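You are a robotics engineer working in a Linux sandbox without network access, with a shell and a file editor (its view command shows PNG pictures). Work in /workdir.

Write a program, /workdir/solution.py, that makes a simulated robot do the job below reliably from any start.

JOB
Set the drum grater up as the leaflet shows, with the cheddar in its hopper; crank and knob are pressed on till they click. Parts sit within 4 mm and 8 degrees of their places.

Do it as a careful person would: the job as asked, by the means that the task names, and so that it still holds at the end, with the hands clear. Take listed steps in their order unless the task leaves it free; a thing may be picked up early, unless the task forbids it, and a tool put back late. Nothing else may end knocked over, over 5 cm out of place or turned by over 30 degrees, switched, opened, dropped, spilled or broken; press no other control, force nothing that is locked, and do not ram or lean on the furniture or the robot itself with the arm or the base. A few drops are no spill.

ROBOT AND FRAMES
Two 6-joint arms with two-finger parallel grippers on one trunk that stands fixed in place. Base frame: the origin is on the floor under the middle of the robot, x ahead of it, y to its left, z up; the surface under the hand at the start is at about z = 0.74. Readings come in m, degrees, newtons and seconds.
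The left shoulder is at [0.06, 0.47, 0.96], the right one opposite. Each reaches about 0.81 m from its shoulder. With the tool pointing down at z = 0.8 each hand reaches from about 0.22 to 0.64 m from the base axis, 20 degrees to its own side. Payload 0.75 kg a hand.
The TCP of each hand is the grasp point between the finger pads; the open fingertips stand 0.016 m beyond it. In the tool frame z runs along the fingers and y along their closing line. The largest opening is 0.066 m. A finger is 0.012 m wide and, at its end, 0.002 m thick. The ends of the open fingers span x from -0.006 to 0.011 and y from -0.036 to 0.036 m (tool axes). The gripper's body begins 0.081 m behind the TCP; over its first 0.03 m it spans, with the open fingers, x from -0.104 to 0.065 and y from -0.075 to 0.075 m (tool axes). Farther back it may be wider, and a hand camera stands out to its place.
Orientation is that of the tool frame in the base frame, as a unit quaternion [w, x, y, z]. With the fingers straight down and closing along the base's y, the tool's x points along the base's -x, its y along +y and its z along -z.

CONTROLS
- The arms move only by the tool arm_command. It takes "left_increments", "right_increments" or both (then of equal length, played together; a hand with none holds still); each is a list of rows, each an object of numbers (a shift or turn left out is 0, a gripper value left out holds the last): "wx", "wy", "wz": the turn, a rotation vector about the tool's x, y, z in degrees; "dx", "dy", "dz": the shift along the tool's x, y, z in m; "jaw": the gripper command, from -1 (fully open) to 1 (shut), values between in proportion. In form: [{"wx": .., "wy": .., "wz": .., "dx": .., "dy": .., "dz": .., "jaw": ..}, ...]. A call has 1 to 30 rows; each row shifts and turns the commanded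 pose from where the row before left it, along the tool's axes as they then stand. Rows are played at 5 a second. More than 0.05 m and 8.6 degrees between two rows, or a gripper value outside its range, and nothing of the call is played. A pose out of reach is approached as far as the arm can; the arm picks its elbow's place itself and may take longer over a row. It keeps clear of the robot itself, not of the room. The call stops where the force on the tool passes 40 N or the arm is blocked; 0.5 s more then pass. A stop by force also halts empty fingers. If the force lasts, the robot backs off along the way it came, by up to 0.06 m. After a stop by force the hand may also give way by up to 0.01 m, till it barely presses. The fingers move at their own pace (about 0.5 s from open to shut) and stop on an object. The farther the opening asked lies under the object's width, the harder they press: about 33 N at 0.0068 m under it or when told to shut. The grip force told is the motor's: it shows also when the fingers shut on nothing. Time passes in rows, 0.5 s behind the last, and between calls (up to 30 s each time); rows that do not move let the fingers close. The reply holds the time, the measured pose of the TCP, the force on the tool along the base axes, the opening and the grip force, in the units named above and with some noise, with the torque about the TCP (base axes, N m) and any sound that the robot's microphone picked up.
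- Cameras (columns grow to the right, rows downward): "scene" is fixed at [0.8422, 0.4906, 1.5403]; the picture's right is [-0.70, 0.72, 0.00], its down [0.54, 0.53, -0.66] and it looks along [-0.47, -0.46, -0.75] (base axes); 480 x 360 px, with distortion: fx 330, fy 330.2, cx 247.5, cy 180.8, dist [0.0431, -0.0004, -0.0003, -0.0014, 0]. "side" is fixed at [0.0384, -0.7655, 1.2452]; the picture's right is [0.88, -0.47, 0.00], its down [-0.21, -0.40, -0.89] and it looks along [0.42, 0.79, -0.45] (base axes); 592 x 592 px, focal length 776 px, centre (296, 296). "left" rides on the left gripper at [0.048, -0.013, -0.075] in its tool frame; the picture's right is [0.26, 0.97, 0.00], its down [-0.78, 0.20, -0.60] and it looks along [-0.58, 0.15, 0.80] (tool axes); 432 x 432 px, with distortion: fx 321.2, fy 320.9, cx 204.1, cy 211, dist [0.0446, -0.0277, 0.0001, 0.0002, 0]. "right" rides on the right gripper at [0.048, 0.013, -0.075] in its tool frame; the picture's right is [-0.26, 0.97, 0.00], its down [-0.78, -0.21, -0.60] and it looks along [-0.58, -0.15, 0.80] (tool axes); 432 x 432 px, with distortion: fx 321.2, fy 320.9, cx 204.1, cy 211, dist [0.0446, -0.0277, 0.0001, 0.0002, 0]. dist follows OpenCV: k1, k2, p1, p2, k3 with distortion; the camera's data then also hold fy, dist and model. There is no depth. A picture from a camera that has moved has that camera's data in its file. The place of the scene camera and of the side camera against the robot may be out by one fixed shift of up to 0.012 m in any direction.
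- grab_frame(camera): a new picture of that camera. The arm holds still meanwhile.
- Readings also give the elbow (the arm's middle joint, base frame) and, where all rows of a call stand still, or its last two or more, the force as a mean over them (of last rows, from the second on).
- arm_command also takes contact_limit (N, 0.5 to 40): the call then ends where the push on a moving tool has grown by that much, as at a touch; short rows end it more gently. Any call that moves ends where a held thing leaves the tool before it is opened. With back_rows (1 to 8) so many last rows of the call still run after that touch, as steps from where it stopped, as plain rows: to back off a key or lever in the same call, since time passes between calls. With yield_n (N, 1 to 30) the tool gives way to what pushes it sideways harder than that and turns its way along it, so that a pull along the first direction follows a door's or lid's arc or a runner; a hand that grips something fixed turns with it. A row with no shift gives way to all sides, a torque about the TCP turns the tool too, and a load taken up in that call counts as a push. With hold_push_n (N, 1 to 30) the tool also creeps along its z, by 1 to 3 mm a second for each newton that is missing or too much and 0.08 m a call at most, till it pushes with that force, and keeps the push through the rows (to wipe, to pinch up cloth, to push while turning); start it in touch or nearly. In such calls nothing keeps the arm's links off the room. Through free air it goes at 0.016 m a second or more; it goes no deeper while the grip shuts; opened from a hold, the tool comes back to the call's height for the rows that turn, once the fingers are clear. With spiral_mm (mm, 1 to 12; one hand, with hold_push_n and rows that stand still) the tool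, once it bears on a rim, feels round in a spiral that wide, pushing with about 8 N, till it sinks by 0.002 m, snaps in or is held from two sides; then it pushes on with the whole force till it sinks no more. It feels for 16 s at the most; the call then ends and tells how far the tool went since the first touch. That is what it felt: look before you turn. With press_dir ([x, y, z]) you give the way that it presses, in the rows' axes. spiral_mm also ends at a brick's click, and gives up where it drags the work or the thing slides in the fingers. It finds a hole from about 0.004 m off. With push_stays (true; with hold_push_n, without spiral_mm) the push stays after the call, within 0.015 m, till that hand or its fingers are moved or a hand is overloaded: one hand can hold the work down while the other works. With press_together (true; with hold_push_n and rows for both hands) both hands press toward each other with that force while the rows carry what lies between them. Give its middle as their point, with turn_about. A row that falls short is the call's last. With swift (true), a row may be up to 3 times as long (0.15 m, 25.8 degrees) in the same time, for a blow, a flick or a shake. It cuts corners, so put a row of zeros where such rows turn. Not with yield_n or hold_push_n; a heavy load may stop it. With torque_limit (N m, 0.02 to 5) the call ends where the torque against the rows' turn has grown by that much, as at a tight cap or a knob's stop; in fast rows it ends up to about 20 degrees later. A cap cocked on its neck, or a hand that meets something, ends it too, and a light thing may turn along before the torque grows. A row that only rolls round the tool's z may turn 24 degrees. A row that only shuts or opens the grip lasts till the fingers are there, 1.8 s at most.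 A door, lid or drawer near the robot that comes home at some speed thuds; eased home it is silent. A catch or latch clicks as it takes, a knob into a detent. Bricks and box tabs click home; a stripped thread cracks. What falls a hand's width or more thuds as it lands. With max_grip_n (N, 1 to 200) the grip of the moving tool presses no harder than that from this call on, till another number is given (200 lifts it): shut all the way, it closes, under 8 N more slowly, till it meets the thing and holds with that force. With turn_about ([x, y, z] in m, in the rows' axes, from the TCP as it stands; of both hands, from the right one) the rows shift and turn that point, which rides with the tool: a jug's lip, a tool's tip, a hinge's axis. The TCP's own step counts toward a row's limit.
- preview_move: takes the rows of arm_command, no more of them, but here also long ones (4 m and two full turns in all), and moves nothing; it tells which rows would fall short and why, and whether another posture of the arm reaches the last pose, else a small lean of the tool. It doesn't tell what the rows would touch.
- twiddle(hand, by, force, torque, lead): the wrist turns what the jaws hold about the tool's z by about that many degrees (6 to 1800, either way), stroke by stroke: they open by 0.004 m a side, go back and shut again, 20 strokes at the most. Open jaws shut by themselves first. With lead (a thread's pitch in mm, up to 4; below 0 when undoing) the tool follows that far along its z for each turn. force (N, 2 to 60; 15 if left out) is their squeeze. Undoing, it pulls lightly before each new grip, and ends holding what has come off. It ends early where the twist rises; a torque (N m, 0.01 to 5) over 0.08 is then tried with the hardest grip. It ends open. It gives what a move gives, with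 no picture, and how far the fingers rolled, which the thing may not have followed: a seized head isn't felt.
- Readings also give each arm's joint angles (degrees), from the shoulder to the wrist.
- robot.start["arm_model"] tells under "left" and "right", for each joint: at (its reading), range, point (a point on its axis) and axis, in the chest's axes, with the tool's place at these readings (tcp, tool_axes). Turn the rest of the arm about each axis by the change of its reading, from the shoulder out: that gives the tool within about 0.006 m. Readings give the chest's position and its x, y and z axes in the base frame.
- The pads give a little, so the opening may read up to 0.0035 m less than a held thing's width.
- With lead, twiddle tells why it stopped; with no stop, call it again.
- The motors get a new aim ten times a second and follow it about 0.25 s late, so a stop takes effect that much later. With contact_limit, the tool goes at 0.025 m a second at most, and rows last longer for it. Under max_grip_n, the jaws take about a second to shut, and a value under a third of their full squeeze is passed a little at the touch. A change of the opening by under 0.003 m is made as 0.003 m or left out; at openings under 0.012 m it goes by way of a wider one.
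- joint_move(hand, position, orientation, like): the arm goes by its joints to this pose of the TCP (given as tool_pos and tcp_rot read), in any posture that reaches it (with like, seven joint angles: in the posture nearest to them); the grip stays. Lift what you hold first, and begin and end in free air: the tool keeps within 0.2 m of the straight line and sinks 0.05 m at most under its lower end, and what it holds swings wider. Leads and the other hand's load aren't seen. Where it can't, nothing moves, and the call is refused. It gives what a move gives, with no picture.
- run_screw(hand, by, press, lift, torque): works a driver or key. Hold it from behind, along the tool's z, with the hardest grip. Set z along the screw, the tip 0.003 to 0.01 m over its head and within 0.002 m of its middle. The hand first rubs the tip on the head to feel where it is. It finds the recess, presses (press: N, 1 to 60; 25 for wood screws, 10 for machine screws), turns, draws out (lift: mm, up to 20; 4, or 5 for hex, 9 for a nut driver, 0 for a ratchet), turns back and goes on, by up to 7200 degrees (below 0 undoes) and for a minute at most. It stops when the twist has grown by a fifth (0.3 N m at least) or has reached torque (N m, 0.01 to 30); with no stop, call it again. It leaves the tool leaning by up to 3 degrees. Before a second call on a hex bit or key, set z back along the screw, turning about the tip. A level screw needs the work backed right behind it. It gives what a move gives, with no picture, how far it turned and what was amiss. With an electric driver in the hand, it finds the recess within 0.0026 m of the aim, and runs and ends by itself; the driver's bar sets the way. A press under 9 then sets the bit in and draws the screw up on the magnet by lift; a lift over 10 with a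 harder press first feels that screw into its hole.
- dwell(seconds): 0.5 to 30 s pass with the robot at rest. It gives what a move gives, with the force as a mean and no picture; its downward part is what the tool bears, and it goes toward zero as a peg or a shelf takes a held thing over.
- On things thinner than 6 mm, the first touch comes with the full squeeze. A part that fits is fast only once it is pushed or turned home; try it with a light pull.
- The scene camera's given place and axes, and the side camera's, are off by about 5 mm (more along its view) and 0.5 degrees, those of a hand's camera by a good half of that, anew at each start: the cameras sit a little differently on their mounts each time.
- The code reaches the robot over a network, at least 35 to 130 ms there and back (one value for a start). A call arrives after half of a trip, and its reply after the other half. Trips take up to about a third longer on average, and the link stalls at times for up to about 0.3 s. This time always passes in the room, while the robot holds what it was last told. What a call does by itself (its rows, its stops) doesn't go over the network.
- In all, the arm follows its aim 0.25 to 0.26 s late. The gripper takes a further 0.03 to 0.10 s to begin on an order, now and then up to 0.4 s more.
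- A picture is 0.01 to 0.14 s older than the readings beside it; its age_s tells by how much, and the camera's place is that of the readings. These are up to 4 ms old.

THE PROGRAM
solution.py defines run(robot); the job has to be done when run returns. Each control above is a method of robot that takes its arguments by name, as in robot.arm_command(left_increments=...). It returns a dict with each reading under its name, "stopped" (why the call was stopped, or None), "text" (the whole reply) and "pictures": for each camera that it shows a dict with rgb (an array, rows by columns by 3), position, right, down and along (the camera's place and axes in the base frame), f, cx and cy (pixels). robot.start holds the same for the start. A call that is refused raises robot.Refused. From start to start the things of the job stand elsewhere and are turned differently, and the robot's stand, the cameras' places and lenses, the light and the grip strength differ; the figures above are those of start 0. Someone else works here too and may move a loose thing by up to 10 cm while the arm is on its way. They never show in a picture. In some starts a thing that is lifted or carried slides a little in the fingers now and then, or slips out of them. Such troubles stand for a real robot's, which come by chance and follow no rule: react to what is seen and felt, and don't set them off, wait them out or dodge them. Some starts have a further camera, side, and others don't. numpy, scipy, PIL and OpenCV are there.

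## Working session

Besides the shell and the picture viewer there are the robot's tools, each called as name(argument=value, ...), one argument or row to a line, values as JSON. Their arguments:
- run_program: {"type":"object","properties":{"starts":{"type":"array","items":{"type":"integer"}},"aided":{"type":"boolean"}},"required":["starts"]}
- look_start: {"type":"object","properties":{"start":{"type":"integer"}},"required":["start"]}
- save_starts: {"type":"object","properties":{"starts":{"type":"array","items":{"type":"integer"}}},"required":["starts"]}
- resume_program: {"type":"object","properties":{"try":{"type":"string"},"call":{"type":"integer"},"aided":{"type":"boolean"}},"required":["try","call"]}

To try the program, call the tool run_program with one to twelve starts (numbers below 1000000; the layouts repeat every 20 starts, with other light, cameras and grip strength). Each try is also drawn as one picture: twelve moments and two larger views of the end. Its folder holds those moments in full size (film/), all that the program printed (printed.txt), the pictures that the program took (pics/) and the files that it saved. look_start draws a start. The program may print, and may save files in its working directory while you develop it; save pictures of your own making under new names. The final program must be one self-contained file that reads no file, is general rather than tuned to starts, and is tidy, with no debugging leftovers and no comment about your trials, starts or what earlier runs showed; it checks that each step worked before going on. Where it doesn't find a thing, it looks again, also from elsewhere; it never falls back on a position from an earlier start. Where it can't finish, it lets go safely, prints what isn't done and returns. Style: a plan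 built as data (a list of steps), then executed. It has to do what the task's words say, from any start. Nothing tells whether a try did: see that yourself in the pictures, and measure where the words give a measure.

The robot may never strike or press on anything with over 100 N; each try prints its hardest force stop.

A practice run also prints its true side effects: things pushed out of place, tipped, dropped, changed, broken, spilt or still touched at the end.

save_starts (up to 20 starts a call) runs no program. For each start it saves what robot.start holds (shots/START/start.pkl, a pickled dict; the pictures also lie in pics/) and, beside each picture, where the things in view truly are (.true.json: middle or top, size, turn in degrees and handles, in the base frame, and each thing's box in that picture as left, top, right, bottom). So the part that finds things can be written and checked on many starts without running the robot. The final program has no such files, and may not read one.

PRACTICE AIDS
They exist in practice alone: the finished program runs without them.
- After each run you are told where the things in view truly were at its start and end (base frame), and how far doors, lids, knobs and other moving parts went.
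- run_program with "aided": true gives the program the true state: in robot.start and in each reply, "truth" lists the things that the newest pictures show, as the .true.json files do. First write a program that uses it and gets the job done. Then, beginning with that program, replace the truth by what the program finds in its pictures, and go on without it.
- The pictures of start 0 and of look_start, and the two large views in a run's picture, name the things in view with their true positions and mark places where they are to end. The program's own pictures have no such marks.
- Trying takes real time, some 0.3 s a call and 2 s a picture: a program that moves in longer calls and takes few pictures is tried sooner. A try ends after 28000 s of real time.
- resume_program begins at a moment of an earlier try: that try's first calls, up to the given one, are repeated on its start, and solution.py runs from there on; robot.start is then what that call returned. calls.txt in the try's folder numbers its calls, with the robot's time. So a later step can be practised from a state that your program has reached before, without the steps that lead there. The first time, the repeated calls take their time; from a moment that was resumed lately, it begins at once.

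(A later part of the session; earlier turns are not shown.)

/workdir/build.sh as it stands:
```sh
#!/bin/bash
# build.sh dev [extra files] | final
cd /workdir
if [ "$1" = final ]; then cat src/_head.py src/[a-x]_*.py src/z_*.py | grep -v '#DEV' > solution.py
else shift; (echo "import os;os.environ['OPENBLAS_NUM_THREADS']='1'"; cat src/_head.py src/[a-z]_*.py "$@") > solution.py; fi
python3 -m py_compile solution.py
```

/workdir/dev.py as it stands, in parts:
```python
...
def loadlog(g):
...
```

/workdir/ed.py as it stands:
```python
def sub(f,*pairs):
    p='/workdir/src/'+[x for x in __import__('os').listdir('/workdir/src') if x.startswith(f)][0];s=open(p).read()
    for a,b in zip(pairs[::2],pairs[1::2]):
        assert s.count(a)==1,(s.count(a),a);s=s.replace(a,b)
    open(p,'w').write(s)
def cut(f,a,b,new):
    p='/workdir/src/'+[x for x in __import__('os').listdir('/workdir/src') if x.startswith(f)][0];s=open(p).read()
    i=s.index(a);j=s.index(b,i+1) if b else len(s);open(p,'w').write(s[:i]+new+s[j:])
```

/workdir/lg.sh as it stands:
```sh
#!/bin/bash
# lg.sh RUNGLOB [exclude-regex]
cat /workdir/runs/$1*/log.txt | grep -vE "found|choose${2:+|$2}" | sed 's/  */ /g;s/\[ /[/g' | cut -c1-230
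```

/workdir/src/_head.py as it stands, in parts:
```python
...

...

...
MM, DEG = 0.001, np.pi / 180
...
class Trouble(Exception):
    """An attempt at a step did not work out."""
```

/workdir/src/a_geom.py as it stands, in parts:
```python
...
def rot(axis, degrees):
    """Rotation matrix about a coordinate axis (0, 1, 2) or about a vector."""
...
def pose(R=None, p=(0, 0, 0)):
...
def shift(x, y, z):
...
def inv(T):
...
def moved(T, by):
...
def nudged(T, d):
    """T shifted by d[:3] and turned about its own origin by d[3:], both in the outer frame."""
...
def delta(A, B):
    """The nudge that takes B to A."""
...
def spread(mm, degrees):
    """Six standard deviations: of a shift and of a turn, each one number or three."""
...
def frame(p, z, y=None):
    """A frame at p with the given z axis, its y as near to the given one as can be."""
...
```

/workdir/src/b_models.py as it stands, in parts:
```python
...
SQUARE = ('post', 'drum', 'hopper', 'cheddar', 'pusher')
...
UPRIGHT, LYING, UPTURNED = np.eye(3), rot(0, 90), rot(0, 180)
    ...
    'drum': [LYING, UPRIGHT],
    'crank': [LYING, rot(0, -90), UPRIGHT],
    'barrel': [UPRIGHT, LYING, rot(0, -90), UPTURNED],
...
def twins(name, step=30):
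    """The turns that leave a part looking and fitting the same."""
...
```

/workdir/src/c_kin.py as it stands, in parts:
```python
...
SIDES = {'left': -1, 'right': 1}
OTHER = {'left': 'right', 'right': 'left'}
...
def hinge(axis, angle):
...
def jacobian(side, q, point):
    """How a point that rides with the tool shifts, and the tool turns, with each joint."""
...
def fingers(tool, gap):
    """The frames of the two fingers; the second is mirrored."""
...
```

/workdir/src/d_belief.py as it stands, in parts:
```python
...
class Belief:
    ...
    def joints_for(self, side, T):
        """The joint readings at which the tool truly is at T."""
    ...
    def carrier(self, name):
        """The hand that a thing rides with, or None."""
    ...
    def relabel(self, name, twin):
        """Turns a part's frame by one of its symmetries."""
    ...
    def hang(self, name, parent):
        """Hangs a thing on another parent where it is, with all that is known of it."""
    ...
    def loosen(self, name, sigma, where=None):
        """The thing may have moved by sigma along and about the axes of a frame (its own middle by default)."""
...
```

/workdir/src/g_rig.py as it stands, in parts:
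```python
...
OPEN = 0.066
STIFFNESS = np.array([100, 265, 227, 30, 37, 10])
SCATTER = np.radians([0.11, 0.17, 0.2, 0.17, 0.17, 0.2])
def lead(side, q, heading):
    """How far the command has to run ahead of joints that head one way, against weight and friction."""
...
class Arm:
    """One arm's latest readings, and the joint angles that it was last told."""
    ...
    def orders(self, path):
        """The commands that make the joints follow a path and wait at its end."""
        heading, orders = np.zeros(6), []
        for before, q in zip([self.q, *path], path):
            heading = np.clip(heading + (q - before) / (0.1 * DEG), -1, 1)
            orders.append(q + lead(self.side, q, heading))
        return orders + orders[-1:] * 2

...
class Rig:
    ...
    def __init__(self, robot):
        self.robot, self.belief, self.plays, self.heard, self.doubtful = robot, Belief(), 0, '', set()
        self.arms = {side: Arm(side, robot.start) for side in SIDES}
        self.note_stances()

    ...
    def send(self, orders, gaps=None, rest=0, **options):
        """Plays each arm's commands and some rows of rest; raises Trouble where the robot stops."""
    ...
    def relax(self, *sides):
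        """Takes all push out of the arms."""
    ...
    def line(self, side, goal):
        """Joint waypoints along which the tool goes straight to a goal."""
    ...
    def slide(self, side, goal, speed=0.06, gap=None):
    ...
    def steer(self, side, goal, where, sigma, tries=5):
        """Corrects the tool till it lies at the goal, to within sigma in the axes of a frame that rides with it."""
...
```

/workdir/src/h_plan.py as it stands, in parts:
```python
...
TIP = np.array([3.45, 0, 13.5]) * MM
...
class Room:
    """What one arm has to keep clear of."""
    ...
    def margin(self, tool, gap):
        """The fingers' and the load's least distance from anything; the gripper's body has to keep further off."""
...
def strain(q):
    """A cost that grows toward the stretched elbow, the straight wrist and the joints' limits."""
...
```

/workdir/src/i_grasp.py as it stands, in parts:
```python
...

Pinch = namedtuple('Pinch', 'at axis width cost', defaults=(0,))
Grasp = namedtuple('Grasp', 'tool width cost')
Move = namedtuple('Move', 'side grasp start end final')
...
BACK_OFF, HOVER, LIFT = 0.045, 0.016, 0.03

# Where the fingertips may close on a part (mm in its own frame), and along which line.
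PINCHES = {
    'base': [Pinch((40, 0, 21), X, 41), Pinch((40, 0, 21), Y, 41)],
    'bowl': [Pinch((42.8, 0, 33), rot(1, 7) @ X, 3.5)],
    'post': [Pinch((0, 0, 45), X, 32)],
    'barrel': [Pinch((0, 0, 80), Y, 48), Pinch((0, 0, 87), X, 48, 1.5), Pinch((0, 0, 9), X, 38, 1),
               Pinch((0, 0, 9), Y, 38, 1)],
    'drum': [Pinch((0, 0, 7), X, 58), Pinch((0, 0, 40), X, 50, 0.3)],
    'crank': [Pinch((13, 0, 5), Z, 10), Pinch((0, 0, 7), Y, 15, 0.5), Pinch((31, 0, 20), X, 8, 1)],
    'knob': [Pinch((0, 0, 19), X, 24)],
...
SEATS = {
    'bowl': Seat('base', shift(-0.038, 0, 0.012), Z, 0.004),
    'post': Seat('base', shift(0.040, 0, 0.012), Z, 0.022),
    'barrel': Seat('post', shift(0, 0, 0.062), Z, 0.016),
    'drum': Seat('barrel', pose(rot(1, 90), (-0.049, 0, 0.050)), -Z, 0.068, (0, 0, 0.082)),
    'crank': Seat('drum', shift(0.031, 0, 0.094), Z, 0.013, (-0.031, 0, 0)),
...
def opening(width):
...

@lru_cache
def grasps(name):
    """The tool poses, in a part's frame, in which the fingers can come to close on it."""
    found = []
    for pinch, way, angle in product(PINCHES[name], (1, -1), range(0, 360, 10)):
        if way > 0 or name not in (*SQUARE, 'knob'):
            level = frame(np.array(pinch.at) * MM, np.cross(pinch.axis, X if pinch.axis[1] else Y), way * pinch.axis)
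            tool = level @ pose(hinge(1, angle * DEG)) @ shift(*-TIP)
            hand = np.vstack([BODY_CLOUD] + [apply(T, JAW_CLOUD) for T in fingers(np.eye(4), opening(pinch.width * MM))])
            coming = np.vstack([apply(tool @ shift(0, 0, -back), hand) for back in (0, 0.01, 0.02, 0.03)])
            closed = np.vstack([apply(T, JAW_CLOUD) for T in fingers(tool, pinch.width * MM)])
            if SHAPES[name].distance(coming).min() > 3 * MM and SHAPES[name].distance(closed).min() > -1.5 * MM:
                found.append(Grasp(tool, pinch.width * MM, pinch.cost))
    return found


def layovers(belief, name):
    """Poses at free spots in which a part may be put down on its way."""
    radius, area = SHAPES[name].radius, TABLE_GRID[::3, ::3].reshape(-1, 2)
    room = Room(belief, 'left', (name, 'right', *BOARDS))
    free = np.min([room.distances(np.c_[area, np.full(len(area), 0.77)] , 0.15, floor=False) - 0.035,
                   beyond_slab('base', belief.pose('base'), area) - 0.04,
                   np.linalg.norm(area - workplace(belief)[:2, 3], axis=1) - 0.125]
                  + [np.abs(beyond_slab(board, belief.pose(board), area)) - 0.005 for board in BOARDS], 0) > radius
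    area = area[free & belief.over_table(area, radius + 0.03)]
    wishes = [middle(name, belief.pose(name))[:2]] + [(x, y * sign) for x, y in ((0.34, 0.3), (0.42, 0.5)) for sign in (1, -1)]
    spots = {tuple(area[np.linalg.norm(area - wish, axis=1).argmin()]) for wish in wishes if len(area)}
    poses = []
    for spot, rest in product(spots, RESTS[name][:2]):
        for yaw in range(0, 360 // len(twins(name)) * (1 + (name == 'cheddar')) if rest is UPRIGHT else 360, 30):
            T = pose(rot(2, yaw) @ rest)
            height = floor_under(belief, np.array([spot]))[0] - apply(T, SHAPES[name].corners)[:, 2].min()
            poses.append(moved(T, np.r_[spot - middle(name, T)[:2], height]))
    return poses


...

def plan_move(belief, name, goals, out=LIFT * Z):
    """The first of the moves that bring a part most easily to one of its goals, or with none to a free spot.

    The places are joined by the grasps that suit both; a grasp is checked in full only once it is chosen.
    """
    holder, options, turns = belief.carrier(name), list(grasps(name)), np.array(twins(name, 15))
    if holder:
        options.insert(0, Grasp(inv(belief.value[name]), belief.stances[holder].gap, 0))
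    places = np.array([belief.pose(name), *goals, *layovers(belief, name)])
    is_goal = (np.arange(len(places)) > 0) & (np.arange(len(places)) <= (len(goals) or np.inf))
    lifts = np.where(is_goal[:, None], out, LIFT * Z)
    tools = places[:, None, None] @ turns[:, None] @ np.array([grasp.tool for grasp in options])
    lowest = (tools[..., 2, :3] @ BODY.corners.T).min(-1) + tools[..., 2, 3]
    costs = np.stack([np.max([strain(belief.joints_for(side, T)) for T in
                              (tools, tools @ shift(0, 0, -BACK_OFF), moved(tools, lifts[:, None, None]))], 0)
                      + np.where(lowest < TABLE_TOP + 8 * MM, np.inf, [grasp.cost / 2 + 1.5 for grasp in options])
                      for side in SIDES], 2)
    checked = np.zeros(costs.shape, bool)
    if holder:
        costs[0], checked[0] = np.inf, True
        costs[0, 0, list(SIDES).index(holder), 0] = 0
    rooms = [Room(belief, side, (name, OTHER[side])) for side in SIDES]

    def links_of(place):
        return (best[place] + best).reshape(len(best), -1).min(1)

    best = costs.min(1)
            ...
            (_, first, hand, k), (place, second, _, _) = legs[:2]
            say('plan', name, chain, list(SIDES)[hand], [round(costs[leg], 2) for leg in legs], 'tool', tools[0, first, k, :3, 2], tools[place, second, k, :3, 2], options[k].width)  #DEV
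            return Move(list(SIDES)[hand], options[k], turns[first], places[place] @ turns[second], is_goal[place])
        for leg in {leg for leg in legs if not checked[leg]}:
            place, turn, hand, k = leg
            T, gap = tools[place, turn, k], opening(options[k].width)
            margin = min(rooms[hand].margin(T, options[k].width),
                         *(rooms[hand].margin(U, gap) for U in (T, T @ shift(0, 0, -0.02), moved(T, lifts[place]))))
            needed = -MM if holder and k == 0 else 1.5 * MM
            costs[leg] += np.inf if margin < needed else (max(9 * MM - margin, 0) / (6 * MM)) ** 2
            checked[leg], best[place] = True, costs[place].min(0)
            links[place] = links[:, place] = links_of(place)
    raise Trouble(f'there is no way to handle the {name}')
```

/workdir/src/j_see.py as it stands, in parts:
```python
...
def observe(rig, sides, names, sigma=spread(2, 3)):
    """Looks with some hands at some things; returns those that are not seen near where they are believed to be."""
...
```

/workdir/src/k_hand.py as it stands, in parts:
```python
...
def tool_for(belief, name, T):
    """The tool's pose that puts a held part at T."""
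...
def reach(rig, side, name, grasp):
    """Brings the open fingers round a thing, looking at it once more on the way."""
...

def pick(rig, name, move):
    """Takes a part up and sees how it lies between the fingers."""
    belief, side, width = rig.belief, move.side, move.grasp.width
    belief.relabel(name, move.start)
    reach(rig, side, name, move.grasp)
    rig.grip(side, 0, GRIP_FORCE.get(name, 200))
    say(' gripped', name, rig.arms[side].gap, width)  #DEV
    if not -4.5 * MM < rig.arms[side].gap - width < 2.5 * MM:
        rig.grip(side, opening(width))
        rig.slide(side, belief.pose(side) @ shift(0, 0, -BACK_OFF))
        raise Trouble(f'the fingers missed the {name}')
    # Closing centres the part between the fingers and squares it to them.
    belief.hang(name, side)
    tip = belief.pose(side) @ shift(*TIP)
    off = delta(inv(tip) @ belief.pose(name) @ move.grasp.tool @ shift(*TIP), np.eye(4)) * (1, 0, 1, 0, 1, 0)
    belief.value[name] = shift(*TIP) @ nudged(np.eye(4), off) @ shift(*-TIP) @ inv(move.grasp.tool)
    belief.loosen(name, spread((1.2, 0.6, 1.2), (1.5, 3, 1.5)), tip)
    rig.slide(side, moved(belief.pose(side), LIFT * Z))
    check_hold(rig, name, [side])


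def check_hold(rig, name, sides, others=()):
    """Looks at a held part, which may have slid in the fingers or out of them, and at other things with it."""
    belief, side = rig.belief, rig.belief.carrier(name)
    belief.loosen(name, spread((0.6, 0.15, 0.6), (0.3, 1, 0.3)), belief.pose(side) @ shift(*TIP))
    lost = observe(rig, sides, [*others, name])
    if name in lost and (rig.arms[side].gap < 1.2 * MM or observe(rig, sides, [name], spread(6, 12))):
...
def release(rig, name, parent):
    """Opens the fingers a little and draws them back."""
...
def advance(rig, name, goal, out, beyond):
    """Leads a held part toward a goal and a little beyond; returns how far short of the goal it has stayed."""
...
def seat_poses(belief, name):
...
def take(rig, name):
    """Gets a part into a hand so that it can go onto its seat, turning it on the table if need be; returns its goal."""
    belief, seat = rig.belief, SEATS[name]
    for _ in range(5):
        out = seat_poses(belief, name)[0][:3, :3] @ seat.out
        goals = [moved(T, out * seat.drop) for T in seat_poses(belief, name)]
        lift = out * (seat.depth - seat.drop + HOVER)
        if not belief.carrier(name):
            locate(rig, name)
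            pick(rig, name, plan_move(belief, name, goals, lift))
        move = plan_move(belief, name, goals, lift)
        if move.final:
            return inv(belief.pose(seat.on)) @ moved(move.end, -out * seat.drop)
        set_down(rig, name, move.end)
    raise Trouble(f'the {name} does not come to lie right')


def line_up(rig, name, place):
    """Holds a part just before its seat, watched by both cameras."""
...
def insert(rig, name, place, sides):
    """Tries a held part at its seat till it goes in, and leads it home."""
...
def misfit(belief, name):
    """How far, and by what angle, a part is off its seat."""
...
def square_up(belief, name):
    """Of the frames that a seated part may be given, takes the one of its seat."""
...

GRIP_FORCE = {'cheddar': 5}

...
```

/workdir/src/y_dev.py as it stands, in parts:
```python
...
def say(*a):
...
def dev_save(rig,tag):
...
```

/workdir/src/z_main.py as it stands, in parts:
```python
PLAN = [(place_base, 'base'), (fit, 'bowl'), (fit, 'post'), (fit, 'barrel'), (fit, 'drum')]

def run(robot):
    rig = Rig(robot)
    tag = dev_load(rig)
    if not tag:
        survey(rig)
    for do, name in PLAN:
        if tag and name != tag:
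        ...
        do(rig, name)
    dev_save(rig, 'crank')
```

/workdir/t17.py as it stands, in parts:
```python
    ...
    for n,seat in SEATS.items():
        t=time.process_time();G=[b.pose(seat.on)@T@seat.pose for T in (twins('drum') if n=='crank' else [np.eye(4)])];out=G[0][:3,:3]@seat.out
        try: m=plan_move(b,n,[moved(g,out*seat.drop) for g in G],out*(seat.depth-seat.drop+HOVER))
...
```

View /workdir/runs/015_start15/film.png

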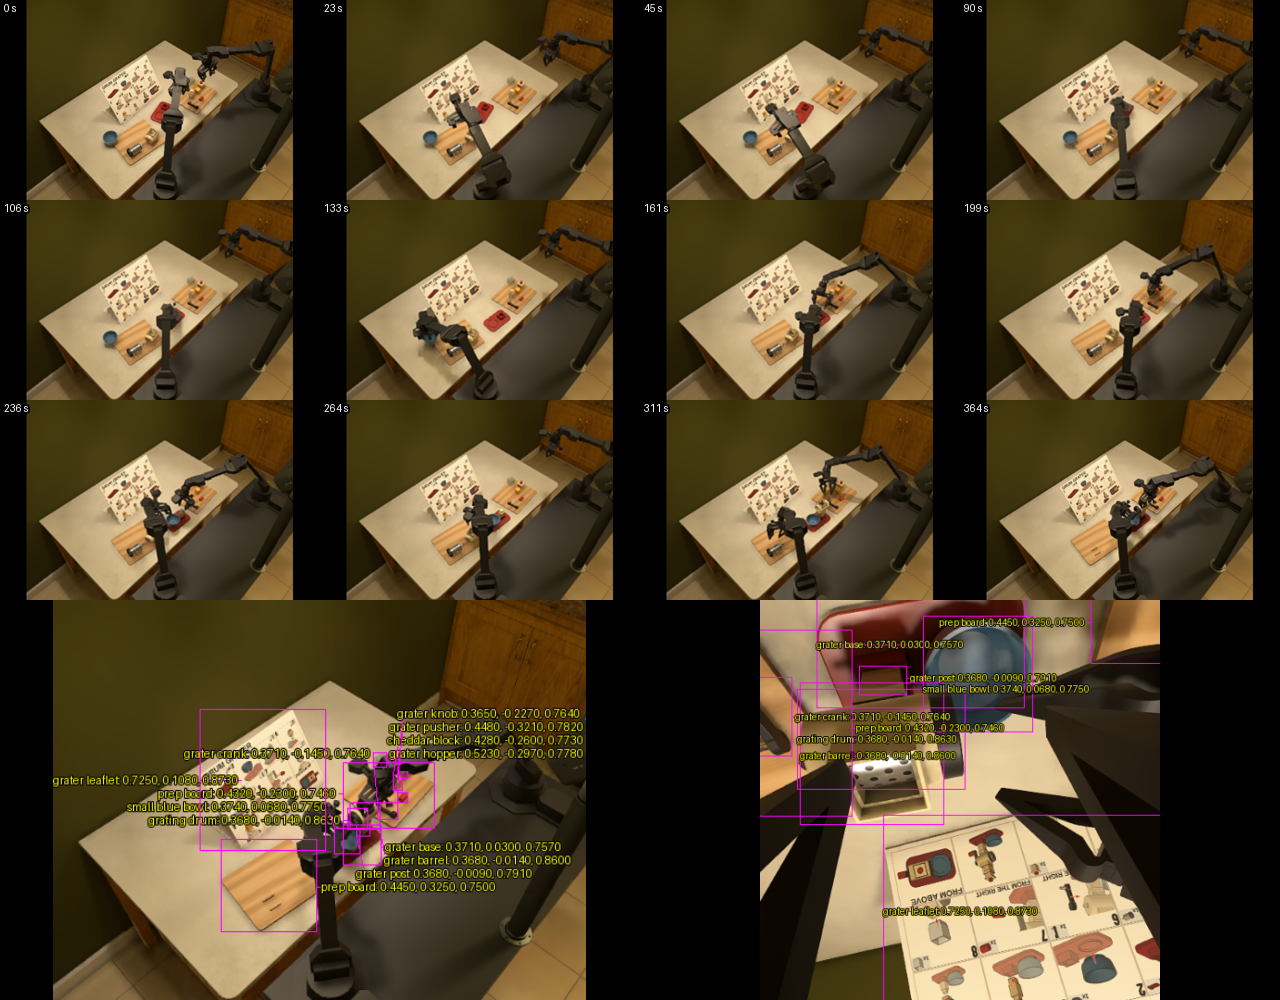

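```bash
cd /workdir && ./lg.sh 015 'bearings|track' | tail -40; ls ex v pics | head -60; ls runs/015*/film
```

```text
== state barrel call 112 t 235.9 cpu 1 wall 169
 examine 117 barrel True barrel[-0.5 0.8 0.3] tilt 0.1/0
plan barrel [(0), (1)] left [(1.51), (1.51)] tool [-0.07 0.33 -0.94] [-0.03 -0.34 -0.94] 0.048
 observe 120 ['left'] lost [] barrel[-0.3 0.9 0.8] tilt 0.5/0
 steer [0.65 -0.39 1.17 -0.02 0.08 -0.08]
 gripped barrel 0.0477 0.048
 observe 125 ['left'] lost [] barrel[-0.6 0.7 0.8] tilt 0.4/1
plan barrel [(0), (1)] left [(0.0), (1.51)] tool [-0.07 0.33 -0.94] [-0.04 -0.34 -0.94] 0.0477
== state barrel call 125 t 272.3 cpu 4 wall 198
 observe 130 ['left', 'right'] lost [] post[-0.5 -0.1 0.9] tilt 0.1/0 barrel[-0.9 0.1 1.1] tilt 1.5/1
 observe 133 ['left', 'right'] lost [] post[-0.5 -0.1 0.9] tilt 0.1/0 barrel[-0.3 0.9 1.2] tilt 0.5/0
 steer [-0.01 -0.42 1.79 -0.12 -0.39 0.16]
 advance barrel 0.002 [0.24 0.74 -1.48 0.18 -0.11 -0.29] [0.4 -0.3 4.7]
 advance barrel 0.002 [0.6 0.52 0.36 0.27 -0.35 -0. ] [3.8 -3.1 8.3]
 observe 140 ['left', 'right'] lost [] post[-0.3 -0.3 0.7] tilt 0.3/0 barrel[-0.1 0. 0.9] tilt 0.2/0
FIT barrel [] [0.67 0.14] [-0.12 -0.6 0.05 -0.07 -0.05 0.03]
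== state drum call 140 t 300.1 cpu 7 wall 229
 examine 144 drum True drum[-0.8 1.2 0.4] tilt 90.8/91
plan drum [(0), (1)] left [(1.57), (3.21)] tool [-0.07 -0.76 -0.65] [-0.06 -0.76 -0.64] 0.058
 observe 147 ['left'] lost [] drum[-0.7 0.6 -0.6] tilt 91.5/91
 steer [0.66 1.49 0.88 -0.18 -0.04 -0.09]
 steer [-0.2 0.38 0.03 0.32 -0.03 0.03]
 gripped drum 0.057 0.058
 observe 153 ['left'] lost [] drum[-1. 1.7 0.6] tilt 90.0/91
plan drum [(0), (1)] left [(0.0), (3.62)] tool [-0.01 -0.76 -0.65] [-0.04 -0.75 -0.66] 0.057
== state drum call 153 t 334.6 cpu 10 wall 254
 observe 157 ['left', 'right'] lost [] barrel[-0.2 0.1 0.7] tilt 0.2/0 drum[-0.9 0.4 0.5] tilt 90.4/91
 observe 160 ['left', 'right'] lost [] barrel[-0.3 0.2 0.6] tilt 0.2/0 drum[-0.4 0.8 0.4] tilt 90.7/91
 steer [0.23 -0.73 2.25 0.48 0.17 -0.29]
 steer [-0.3 -0.78 2.4 0.57 -0.28 -0.7 ]
 steer [0.07 -0.44 2.14 0.49 -0.24 -0.84]
 steer [0.2 0.95 0.14 0.22 0.53 0.07]
 steer [-0.31 -0.04 0.66 0.49 0.36 -0.04]
 advance drum 0.002 [-0.69 -1.87 2.17 -0.29 -0.08 0.12] [-11.1 9.2 1.8]
 advance drum 0.002 [-0.96 -0.55 2.13 -0.15 -0.21 0.12] [-11.5 11.2 3.8]
 observe 171 ['left', 'right'] lost [] barrel[-0.5 0.8 0.1] tilt 0.1/0 drum[-0. 0.3 0.5] tilt 89.3/90
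FIT drum [] [0.8 0.87] [0.05 0.26 -1.44 90.2 -0.53 0.84]
== state crank call 171 t 363.9 cpu 13 wall 285
ex:
e1.py

pics:

v:
a.png
b.png
c.png
o1.txt
o2.txt
s0.png
s1.png
s10.png
s11.png
s12.png
s13.png
s14.png
s15.png
s16.png
s17.png
s18.png
s19.png
s2.png
s3.png
s4.png
s5.png
s6.png
s7.png
s8.png
s9.png
scenes.png
sides0.png
sides12.png
sides6.png
00_0s.png
01_23s.png
02_45s.png
03_90s.png
04_106s.png
05_133s.png
06_161s.png
07_199s.png
08_236s.png
09_264s.png
10_311s.png
11_364s.png
```

View /workdir/runs/015_start15/171_obs_barrel_drum.jpg

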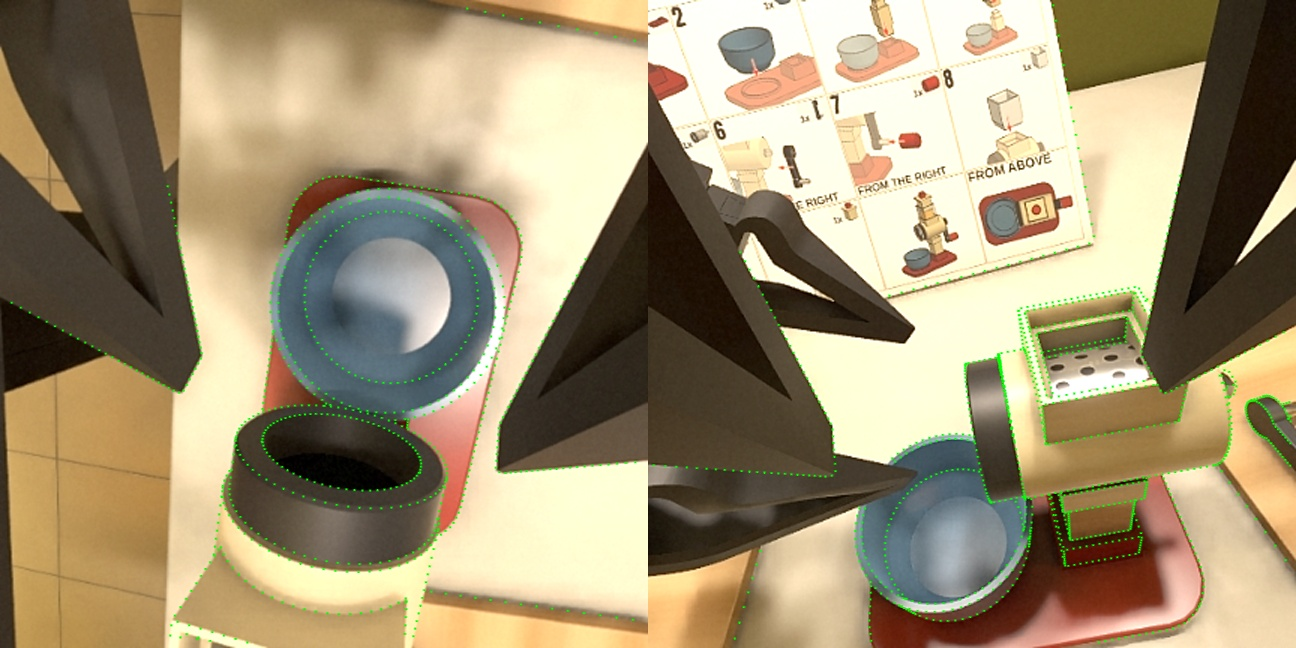

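```bash
cd /workdir && cat > t20.py <<'E'
from dev import *
R=[]
for g in sys.argv[1:]:
    last={};prev={}
    for e in loadlog(g):
        if e[0]=='sent': prev[e[2]]=last.get(e[2]);last[e[2]]=e[6]
        if e[0]=='follow' and prev.get(e[1]) is not None:
            R.append((e[2],np.degrees(e[3]-prev[e[1]]),np.degrees(e[4]-e[3]),np.sign(e[6])))
n=np.array([r[0] for r in R]);mv=np.array([r[1] for r in R]);ms=np.array([r[2] for r in R]);hd=np.array([r[3] for r in R])
for j in range(6):
    s=f'j{j} '
    for single in (1,0):
      for lo,hi in ((0,.1),(.1,.25),(.25,.5),(.5,1),(1,3),(3,999)):
        k=(np.abs(mv[:,j])>=lo)&(np.abs(mv[:,j])<hi)&((n<=4)==single)
        if k.sum()>1: x=(ms[:,j]*hd[:,j])[k];s+=f' [{lo}] {x.mean():.2f}±{x.std():.2f}({k.sum()})'
      s+='\n    multi' if single else ''
    print(s)
E
python3 t20.py 013 014 015; python3 - <<'E'
import sys;sys.path.insert(0,'/workdir')
from dev import *
L=[e for e in loadlog('015') if e[0]=='sent'];print(L[-1][-1]['text'][:900]);print(L[-1][-1].keys())
E
```

```text
time_s: 363.9
left_tool_pos: [0.3734, 0.0759, 0.8995]
left_tcp_rot: [-0.298, -0.607, 0.679, -0.285]
left_wrist_force: [-2.0, 1.4, -3.9]
left_wrist_torque: [-0.11, 0.16, -0.06]
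left_finger_gap: 0.066
left_grasp_force: 0.0
left_joint angles: [37.0, 22.4, 0.0, 105.3, 66.6, 43.6, 72.9]
left_elbow: [0.1951, 0.368, 1.215]
right_tool_pos: [0.3089, 0.0329, 0.9733]
right_tcp_rot: [0.086, -0.035, 0.993, 0.066]
right_wrist_force: [0.7, 1.3, 1.0]
right_wrist_torque: [-0.01, -0.05, -0.05]
right_finger_gap: 0.066
right_grasp_force: 0.0
right_joint angles: [65.6, 35.4, 0.0, 55.0, -5.5, 78.5, 62.1]
right_elbow: [0.1521, -0.268, 1.1701]
left joints allow a turn about the tool's z of: [240.0, -100.0]
chest position: [0.0001, 0.0001, 0.9599]
chest axes: [[1.0, 0.0, 0.0], [0.0, 1.0, 0.0], [0.0, 0.0, 1.0]]
dict_keys(['stopped', 'text', 'time_s', 'left_tool_pos', 'left_tcp_rot', 'left_wrist_force', 'left_wrist_torque', 'left_finger_gap', 'left_grasp_force', 'left_joint angles', 'left_elbow', 'right_tool_pos', 'right_tcp_rot', 'right_wrist_force', 'right_wrist_torque', 'right_finger_gap', 'right_grasp_force', 'right_joint angles', 'right_elbow', "left joints allow a turn about the tool's z of", 'chest position', 'chest axes'])Traceback (most recent call last):
  File "/workdir/t20.py", line 5, in <module>
    for e in loadlog(g):
             ~~~~~~~^^^
  File "/workdir/dev.py", line 19, in loadlog
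    L=[];f=open(glob.glob(f'/workdir/runs/{g}*/log.pk')[0],'rb')
                ~~~~~~~~~~~~~~~~~~~~~~~~~~~~~~~~~~~~~~~^^^
IndexError: list index out of range
```

```bash
cd /workdir && ls runs | tail -8; python3 t20.py 014 015
```

```text
010_start17
010_start18
010_start19
011_start15
012_start15
013_start15
014_start15
015_start15
j0  [0] 0.00±0.02(30) [0.1] 0.01±0.01(2) [0.25] -0.31±0.19(6)
    multi [0] -0.01±0.03(7) [0.1] 0.07±0.02(2) [0.25] 0.11±0.28(5) [0.5] 0.03±0.08(6) [1] -0.02±0.16(14) [3] 0.03±0.18(54)
j1  [0] -0.00±0.00(34) [0.25] -0.06±0.09(2) [0.5] -0.40±0.08(3)
    multi [0.5] -0.00±0.25(6) [1] -0.09±0.24(17) [3] -0.01±0.25(63)
j2  [0] 0.00±0.00(35) [0.5] 0.10±0.21(3)
    multi [0.1] 0.01±0.05(3) [0.25] 0.03±0.20(5) [0.5] 0.03±0.11(5) [1] -0.03±0.21(17) [3] 0.01±0.26(57)
j3  [0] -0.00±0.01(12) [0.1] 0.23±0.06(2) [0.25] -0.12±0.21(11) [0.5] -0.22±0.20(10) [1] -0.10±0.33(5)
    multi [0] 0.04±0.28(3) [0.1] 0.04±0.12(6) [0.25] 0.03±0.13(7) [1] 0.06±0.31(18) [3] 0.01±0.20(53)
j4  [0] 0.00±0.00(28) [0.1] 0.10±0.08(4) [0.5] 0.13±0.25(5) [1] -0.03±0.12(2)
    multi [0.1] 0.13±0.17(2) [1] 0.08±0.18(15) [3] 0.06±0.18(68)
j5  [0] 0.00±0.06(14) [0.1] -0.13±0.02(2) [0.25] -0.03±0.24(11) [0.5] -0.12±0.18(9) [1] 0.01±0.41(4)
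    multi [0.1] 0.02±0.15(5) [0.25] 0.29±0.17(4) [0.5] -0.03±0.12(6) [1] 0.02±0.18(13) [3] 0.01±0.23(59)
```

```bash
cd /workdir && python3 - <<'E'
from ed import *
sub('g_',"STIFFNESS = np.array([100, 265, 227, 30, 37, 10])","STIFFNESS = np.array([200, 350, 300, 100, 150, 50])\nSTICTION = np.radians([0.25, 0.22, 0.05, 0.1, 0, 0.05])",
"orders.append(q + lead(self.side, q, heading))","orders.append(q + lead(self.side, q, heading) + (len(path) == 1) * heading * STICTION)",
"self.arms = {side: Arm(side, robot.start) for side in SIDES}","self.arms, self.grasps = {side: Arm(side, robot.start) for side in SIDES}, {}")
sub('i_',"Pinch = namedtuple('Pinch', 'at axis width cost', defaults=(0,))","Pinch = namedtuple('Pinch', 'at axis width cost seats', defaults=(0, True))",
"'tool width cost')","'tool width cost seats')",
"# Where the fingertips may close on a part (mm in its own frame), and along which line.","# Where the fingertips may close on a part (mm in its own frame), along which line, and whether it can be seated so.",
"Pinch((0, 0, 40), X, 50, 0.3)]","Pinch((0, 0, 40), X, 50, 0.3, False)]",
"[Pinch((13, 0, 5), Z, 10), Pinch((0, 0, 7), Y, 15, 0.5), Pinch((31, 0, 20), X, 8, 1)]","[Pinch((-31, 0, 9.5), Y, 24), Pinch((0, 0, 5), Z, 10, 0, False), Pinch((31, 0, 19), X, 8, 0, False)]",
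"Grasp(tool, pinch.width * MM, pinch.cost)","Grasp(tool, pinch.width * MM, pinch.cost, pinch.seats)",
"def plan_move(belief, name, goals, out=LIFT * Z):","def plan_move(belief, name, goals, out=LIFT * Z, held=None):",
"Grasp(inv(belief.value[name]), belief.stances[holder].gap, 0))","Grasp(inv(belief.value[name]), belief.stances[holder].gap, 0, held.seats))",
"    checked = np.zeros(costs.shape, bool)\n","    costs[1:len(goals) + 1, ..., [not grasp.seats for grasp in options]] = np.inf\n    checked = np.zeros(costs.shape, bool)\n",
"np.full(len(area), 0.77)] ,","np.full(len(area), 0.77)],")
sub('b_',"'crank': [LYING, rot(0, -90), UPRIGHT],","'crank': [LYING, UPRIGHT, rot(0, -90)],")
E
sed -i "s/G=\[b.pose(seat.on)@T@seat.pose for T in (twins('drum') if n=='crank' else \[np.eye(4)\])\]/G=[b.pose(seat.on)@seat.pose]/" t17.py; python3 t17.py 15 0 3 6
```

```text
START 15
plan bowl [np.int32(0), np.int64(1)] left [np.float64(1.5), np.float64(1.5)] tool [ 0.21 -0.03 -0.98] [ 0.12 -0.17 -0.98] 0.0035
plan post [np.int32(0), np.int64(1)] right [np.float64(1.5), np.float64(1.5)] tool [-0.16 -0.05 -0.99] [ 0.    0.17 -0.98] 0.032
plan barrel [np.int32(0), np.int64(1)] left [np.float64(1.51), np.float64(1.51)] tool [-0.07  0.33 -0.94] [ 0.   -0.34 -0.94] 0.048
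plan drum [np.int32(0), np.int64(1)] left [np.float64(1.58), np.float64(3.24)] tool [-0.01 -0.75 -0.66] [-0.   -0.77 -0.64] 0.058
plan crank [np.int32(0), np.int32(50), np.int32(70), np.int64(1)] right [np.float64(1.5), np.float64(1.53), np.float64(1.82), np.float64(1.5), np.float64(1.96), np.float64(2.03)] tool [-0.02  0.16 -0.99] [ 0.    0.17 -0.98] 0.008
plan knob [np.int32(0), np.int64(1)] right [np.float64(1.5), np.float64(1.83)] tool [ 0.01  0.01 -1.  ] [ 0.97 -0.   -0.26] 0.024
plan hopper [np.int32(0), np.int64(1)] right [np.float64(1.5), np.float64(1.51)] tool [-0.18  0.04 -0.98] [ 0.    0.17 -0.98] 0.046
plan cheddar [np.int32(0), np.int64(1)] right [np.float64(1.51), np.float64(1.68)] tool [ 0.01 -0.34 -0.94] [ 0.    0.34 -0.94] 0.0316
plan pusher [np.int32(0), np.int64(1)] right [np.float64(1.65), np.float64(1.66)] tool [-0.34 -0.01 -0.94] [ 0.    0.34 -0.94] 0.022
START 0
plan bowl [np.int32(0), np.int64(1)] left [np.float64(1.5), np.float64(1.5)] tool [-0.1  -0.02 -0.99] [ 0.06 -0.11 -0.99] 0.0035
plan post [np.int32(0), np.int64(1)] right [np.float64(1.5), np.float64(1.5)] tool [-0.01 -0.17 -0.99] [ 0.    0.17 -0.98] 0.032
plan barrel [np.int32(0), np.int64(1)] left [np.float64(1.52), np.float64(1.5)] tool [ 0.33  0.04 -0.94] [ 0.   -0.34 -0.94] 0.048
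plan drum [np.int32(0), np.int64(1)] left [np.float64(1.58), np.float64(3.23)] tool [-0.07 -0.76 -0.65] [-0.   -0.77 -0.64] 0.058
plan crank [np.int32(0), np.int32(94), np.int64(1)] right [np.float64(1.74), np.float64(1.96), np.float64(1.96), np.float64(2.03)] tool [-0.06  0.64 -0.77] [-0.66  0.38 -0.64] 0.008
plan knob [np.int32(0), np.int64(1)] right [np.float64(1.55), np.float64(1.61)] tool [ 0.03 -0.46 -0.89] [-0.    0.5  -0.87] 0.024
plan hopper [np.int32(0), np.int64(1)] right [np.float64(1.5), np.float64(1.51)] tool [-0.22 -0.25 -0.94] [ 0.    0.34 -0.94] 0.046
plan cheddar [np.int32(0), np.int64(1)] right [np.float64(1.5), np.float64(1.68)] tool [-0.33 -0.09 -0.94] [ 0.    0.34 -0.94] 0.0316
plan pusher [np.int32(0), np.int64(1)] right [np.float64(1.65), np.float64(1.66)] tool [-0.32 -0.1  -0.94] [ 0.    0.34 -0.94] 0.022
START 3
plan bowl [np.int32(0), np.int64(1)] left [np.float64(1.5), np.float64(1.5)] tool [ 0.12 -0.   -0.99] [ 0.11 -0.06 -0.99] 0.0035
plan post [np.int32(0), np.int64(1)] right [np.float64(1.5), np.float64(1.5)] tool [ 0. -0. -1.] [ 0.  0. -1.] 0.032
plan barrel [np.int32(0), np.int64(1)] left [np.float64(1.8), np.float64(1.69)] tool [ 0.33 -0.37 -0.87] [ 0.   -0.5  -0.87] 0.048
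plan drum [np.int32(0), np.int64(1)] left [np.float64(1.67), np.float64(3.19)] tool [-0.07 -0.86 -0.51] [ 0.   -0.87 -0.5 ] 0.058
plan crank [np.int32(0), np.int32(98), np.int32(118), np.int64(1)] right [np.float64(1.51), np.float64(1.52), np.float64(1.78), np.float64(1.5), np.float64(1.96), np.float64(1.99)] tool [-0.18  0.02 -0.98] [-0.17 -0.   -0.98] 0.01
plan knob [np.int32(0), np.int64(1)] right [np.float64(1.64), np.float64(1.62)] tool [-0.11 -0.33 -0.94] [-0.66  0.34 -0.66] 0.024
plan hopper [np.int32(0), np.int64(1)] right [np.float64(1.5), np.float64(1.5)] tool [-0.01  0.01 -1.  ] [-0. -0. -1.] 0.046
plan cheddar [np.int32(0), np.int64(1)] right [np.float64(1.5), np.float64(1.53)] tool [-0.  0. -1.] [-0. -0. -1.] 0.0316
plan pusher [np.int32(0), np.int64(1)] right [np.float64(1.65), np.float64(1.65)] tool [-0.15 -0.06 -0.99] [ 0.17  0.   -0.98] 0.022
START 6
plan bowl [np.int32(0), np.int64(1)] left [np.float64(1.5), np.float64(1.5)] tool [-0.2   0.02 -0.98] [ 0.14 -0.16 -0.98] 0.0035
plan post [np.int32(0), np.int64(1)] right [np.float64(1.5), np.float64(1.5)] tool [-0.11 -0.14 -0.98] [ 0.    0.17 -0.98] 0.032
plan barrel [np.int32(0), np.int64(1)] left [np.float64(1.5), np.float64(1.51)] tool [-0.27  0.21 -0.94] [ 0.   -0.34 -0.94] 0.048
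plan drum [np.int32(0), np.int64(1)] left [np.float64(1.6), np.float64(3.24)] tool [ 0.05 -0.75 -0.65] [-0.   -0.77 -0.64] 0.058
plan crank [np.int32(0), np.int32(70), np.int64(1)] right [np.float64(3.04), np.float64(1.97), np.float64(1.96), np.float64(2.01)] tool [ 0.    0.65 -0.76] [-0.66  0.38 -0.64] 0.008
plan knob [np.int32(0), np.int64(1)] right [np.float64(1.64), np.float64(2.04)] tool [-0.09  0.18 -0.98] [ 0.85  0.17 -0.49] 0.024
plan hopper [np.int32(0), np.int64(1)] right [np.float64(1.77), np.float64(1.81)] tool [-0.    0.01 -1.  ] [ 1. -0.  0.] 0.046
plan cheddar [np.int32(0), np.int64(1)] right [np.float64(1.51), np.float64(2.07)] tool [-0.32  0.19 -0.93] [ 0.94 -0.   -0.34] 0.0316
plan pusher [np.int32(0), np.int64(1)] right [np.float64(1.65), np.float64(1.66)] tool [-0.34  0.01 -0.94] [ 0.    0.34 -0.94] 0.022
{'base': 58, 'bowl': 12, 'post': 36, 'barrel': 128, 'drum': 66, 'crank': 140, 'knob': 36, 'hopper': 36, 'cheddar': 72, 'pusher': 24}
```

```bash
cd /workdir && python3 - <<'E'
from ed import *
sub('i_','''def grasps(name):
    """The tool poses, in a part's frame, in which the fingers can come to close on it."""
    found = []
    for pinch, way, angle in product(PINCHES[name], (1, -1), range(0, 360, 10)):
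        if way > 0 or name not in (*SQUARE, 'knob'):
            level = frame(np.array(pinch.at) * MM, np.cross(pinch.axis, X if pinch.axis[1] else Y), way * pinch.axis)
            tool = level @ pose(hinge(1, angle * DEG)) @ shift(*-TIP)
''','''def grasps(name):
    """The tool poses, in a part's frame, in which the fingers can come to close on it."""
    found = []
    for pinch in PINCHES[name]:
        for tool in tools_round(pinch, (1,) if name in (*SQUARE, 'knob') else (1, -1)):
''',
'''@lru_cache
''','''def tools_round(pinch, ways=(1, -1)):
    across = np.cross(pinch.axis, X if pinch.axis[1] else Y)
    return [frame(np.array(pinch.at) * MM, across, way * pinch.axis) @ pose(hinge(1, angle * DEG)) @ shift(*-TIP)
            for way, angle in product(ways, range(0, 360, 10))]


def tightness(margin, needed=1.5 * MM):
    return np.inf if margin < needed else (max(9 * MM - margin, 0) / (6 * MM)) ** 2


@lru_cache
''',
'''            needed = -MM if holder and k == 0 else 1.5 * MM
            costs[leg] += np.inf if margin < needed else (max(9 * MM - margin, 0) / (6 * MM)) ** 2
''','''            costs[leg] += tightness(margin, -MM) if holder and k == 0 else tightness(margin)
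''',
'''def layovers(''','''def handiest(belief, name, options, sides, without=()):
    """The hand and the grasp, of those given, that best suit a thing where it is."""
    best = (np.inf,)
    for side in sides:
        room = Room(belief, side, (name, *without))
        for grasp in options:
            tools = np.array([belief.pose(name) @ grasp.tool @ shift(0, 0, -back) for back in (0, 0.02, BACK_OFF)])
            cost = strain(belief.joints_for(side, tools)).max()
            if cost < best[0]:
                cost += tightness(min(room.margin(T, opening(grasp.width)) for T in tools))
                best = min(best, (cost, side, grasp), key=lambda option: option[0])
    if best[0] == np.inf:
        raise Trouble(f'there is no way to get at the {name}')
    say('handiest', name, best[:2], (belief.pose(name) @ best[2].tool)[:3, 2])  #DEV
    return best[1:]


def layovers(''')
sub('k_','''def pick(rig, name, move):
    """Takes a part up and sees how it lies between the fingers."""
    belief, side, width = rig.belief, move.side, move.grasp.width
    belief.relabel(name, move.start)
    reach(rig, side, name, move.grasp)
''','''def seize(rig, side, name, grasp):
    belief, width = rig.belief, grasp.width
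    reach(rig, side, name, grasp)
''',
'''    belief.hang(name, side)
    tip = belief.pose(side) @ shift(*TIP)
    off = delta(inv(tip) @ belief.pose(name) @ move.grasp.tool @ shift(*TIP), np.eye(4)) * (1, 0, 1, 0, 1, 0)
    belief.value[name] = shift(*TIP) @ nudged(np.eye(4), off) @ shift(*-TIP) @ inv(move.grasp.tool)
    belief.loosen(name, spread((1.2, 0.6, 1.2), (1.5, 3, 1.5)), tip)
    rig.slide(side, moved(belief.pose(side), LIFT * Z))
    check_hold(rig, name, [side])
''','''    belief.hang(name, side)
    tip, rig.grasps[side] = belief.pose(side) @ shift(*TIP), grasp
    off = delta(inv(tip) @ belief.pose(name) @ grasp.tool @ shift(*TIP), np.eye(4)) * (1, 0, 1, 0, 1, 0)
    belief.value[name] = shift(*TIP) @ nudged(np.eye(4), off) @ shift(*-TIP) @ inv(grasp.tool)
    belief.loosen(name, spread((1.2, 0.6, 1.2), (1.5, 3, 1.5)), tip)


def pick(rig, name, move):
    """Takes a part up and sees how it lies between the fingers."""
    rig.belief.relabel(name, move.start)
    seize(rig, move.side, name, move.grasp)
    rig.slide(move.side, moved(rig.belief.pose(move.side), LIFT * Z))
    check_hold(rig, name, [move.side])
''',
'''        move = plan_move(belief, name, goals, lift)
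''','''        move = plan_move(belief, name, goals, lift, rig.grasps[belief.carrier(name)])
''',
'''        goals = [moved(T, out * seat.drop) for T in seat_poses(belief, name)]
''','''        goals = [moved(T, out * seat.drop) for T in seat_poses(belief, name)[:1]]
''',
'''GRIP_FORCE = {''','''def press_together(rig, name):
    """Pushes a held part and its held seat toward each other, ever harder, till they click; each hand keeps its place."""
    belief, seat, side = rig.belief, SEATS[name], rig.belief.carrier(name)
    out, rig.heard = belief.pose(name)[:3, :3] @ seat.out, ''
    places = {hand: belief.pose(hand) @ shift(*TIP) for hand in SIDES}
    for k in range(12):
        tips, orders = {hand: belief.pose(hand) @ shift(*TIP) for hand in SIDES}, {}
        misses = {hand: delta(places[hand], tips[hand]) for hand in SIDES}
        say('   press', k, *(m / spread(1, 1) for m in misses.values()), delta(inv(seat_poses(belief, name)[0]) @ belief.pose(name), np.eye(4)) / spread(1, 1), *(a.force for a in rig.arms.values()))  #DEV
        if 'click' in rig.heard:
            break
        misses[side][:3] += out * (out @ (misses[OTHER[side]] - misses[side])[:3])
        for hand, arm in rig.arms.items():
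            J = jacobian(hand, arm.q, tips[hand][:3, 3])
            step = 0.7 * np.linalg.solve(J, misses[hand]) + J[:3].T @ out * (-3 if hand == side else 3) / STIFFNESS
            orders[hand] = [arm.told + step / 2, arm.told + step]
        rig.send(orders)
    rig.relax(*SIDES)
    return 'click' in rig.heard


def fit_crank(rig, name):
    belief, seat = rig.belief, SEATS[name]
    if seat.on in SEATS: square_up(belief, seat.on)  #DEV
    place = take(rig, name)
    dev_save(rig, name)  #DEV
    side = belief.carrier(name)
    line_up(rig, name, place)
    options = [grasp._replace(tool=twin @ grasp.tool) for grasp in grasps(seat.on) for twin in twins(seat.on) if grasp.seats]
    backer, grasp = handiest(belief, seat.on, options, [OTHER[side]])
    seize(rig, backer, seat.on, grasp)
    check_hold(rig, name, SIDES, [seat.on])
    goal = belief.pose(seat.on) @ place
    out = goal[:3, :3] @ seat.out
    start = moved(goal, out * (seat.depth + 4 * MM))
    rig.steer(side, tool_for(belief, name, start), start @ shift(*seat.nose), spread((0.8, 0.8, 2), 1.5))
    advance(rig, name, moved(goal, out * 7 * MM), out, 2 * MM)
    advance(rig, name, goal, out, 2 * MM)
    say('CLICK', press_together(rig, name))
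    check_hold(rig, name, SIDES, [seat.on])
    release(rig, name, seat.on)
    release(rig, seat.on, 'barrel')
    lost = observe(rig, SIDES, ['post', 'barrel', seat.on, name])
    say('FIT', name, lost, np.array(misfit(belief, name)) * (1000, 1), delta(belief.value[name], place) / spread(1, 1))  #DEV


GRIP_FORCE = {''')
sub('z_',"(fit, 'drum')]","(fit, 'drum'), (fit_crank, 'crank')]","dev_save(rig, 'crank')","dev_save(rig, 'knob')")
E
./build.sh dev; echo /workdir/runs/015_start15/state_171.pk > resume.txt
```

```text
(no output)
```

resume_program(
  try="015_start15",
  call=171,
  aided=true,
)

```text
start 15: the program crashed; ended at 440 s after 32 calls; force stops 0; side effects: none; picture: runs/016_start15/film.png
truly, at the start (base frame, m): grater base middle [0.492, 0.047, 0.757], turned -74.0 degrees; grater post middle [0.433, -0.193, 0.791], turned -165.0 degrees; grater barrel middle [0.38, 0.258, 0.798], turned 102.0 degrees; grating drum middle [0.394, 0.38, 0.779], turned 82.0 degrees; grater hopper middle [0.523, -0.297, 0.778], turned 165.0 degrees; cheddar block middle [0.428, -0.26, 0.773], turned -178.0 degrees; grater pusher middle [0.448, -0.321, 0.782], turned 93.0 degrees; small blue bowl middle [0.567, 0.441, 0.775], turned 171.0 degrees; grater crank middle [0.371, -0.145, 0.764], turned 5.0 degrees; grater knob middle [0.365, -0.227, 0.764], turned 5.0 degrees; prep board middle [0.432, -0.23, 0.746], turned -85.0 degrees; prep board middle [0.445, 0.325, 0.75], turned -98.0 degrees; grater leaflet middle [0.725, 0.108, 0.873], turned -87.0 degrees
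truly, at the end (base frame, m): grater base middle [0.371, 0.03, 0.757], turned -94.0 degrees; grater post middle [0.368, -0.009, 0.791], turned -94.0 degrees; grater barrel middle [0.368, -0.014, 0.86], turned -94.0 degrees; grating drum middle [0.368, -0.014, 0.863], turned 177.0 degrees; grater hopper middle [0.523, -0.297, 0.778], turned 165.0 degrees; cheddar block middle [0.428, -0.26, 0.773], turned -178.0 degrees; grater pusher middle [0.448, -0.321, 0.782], turned 93.0 degrees; small blue bowl middle [0.374, 0.068, 0.775], turned 138.0 degrees; grater crank middle [0.364, -0.49, 0.755], turned 18.0 degrees; grater knob middle [0.365, -0.227, 0.764], turned 5.0 degrees; prep board middle [0.432, -0.23, 0.746], turned -85.0 degrees; prep board middle [0.445, 0.325, 0.75], turned -98.0 degrees; grater leaflet middle [0.725, 0.108, 0.873], turned -87.0 degrees
Traceback (most recent call last):
  File "solution.py", line 2128, in run
    do(rig, name)
    ~~^^^^^^^^^^^
  File "solution.py", line 1959, in fit_crank
    place = take(rig, name)
  File "solution.py", line 1863, in take
    set_down(rig, name, move.end)
    ~~~~~~~~^^^^^^^^^^^^^^^^^^^^^
  File "solution.py", line 1836, in set_down
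    travel(rig, side, belief.joints_for(side, tool_for(belief, name, moved(goal, LIFT * Z))))
    ~~~~~~^^^^^^^^^^^^^^^^^^^^^^^^^^^^^^^^^^^^^^^^^^^^^^^^^^^^^^^^^^^^^^^^^^^^^^^^^^^^^^^^^^^
  File "solution.py", line 1430, in travel
    rig.follow(side, path, gap=gap)
    ~~~~~~~~~~^^^^^^^^^^^^^^^^^^^^^
  File "solution.py", line 1238, in follow
    self.send({side: orders}, None if gap is None else {side: gap})
    ~~~~~~~~~^^^^^^^^^^^^^^^^^^^^^^^^^^^^^^^^^^^^^^^^^^^^^^^^^^^^^^
  File "solution.py", line 1231, in send
    raise Trouble(f'the arm stopped: {reply["stopped"]}')
<run_path>.Trouble: the arm stopped: stopped in row 10 (right hand): the held thing left the tool; the commanded pose is now the measured one
```

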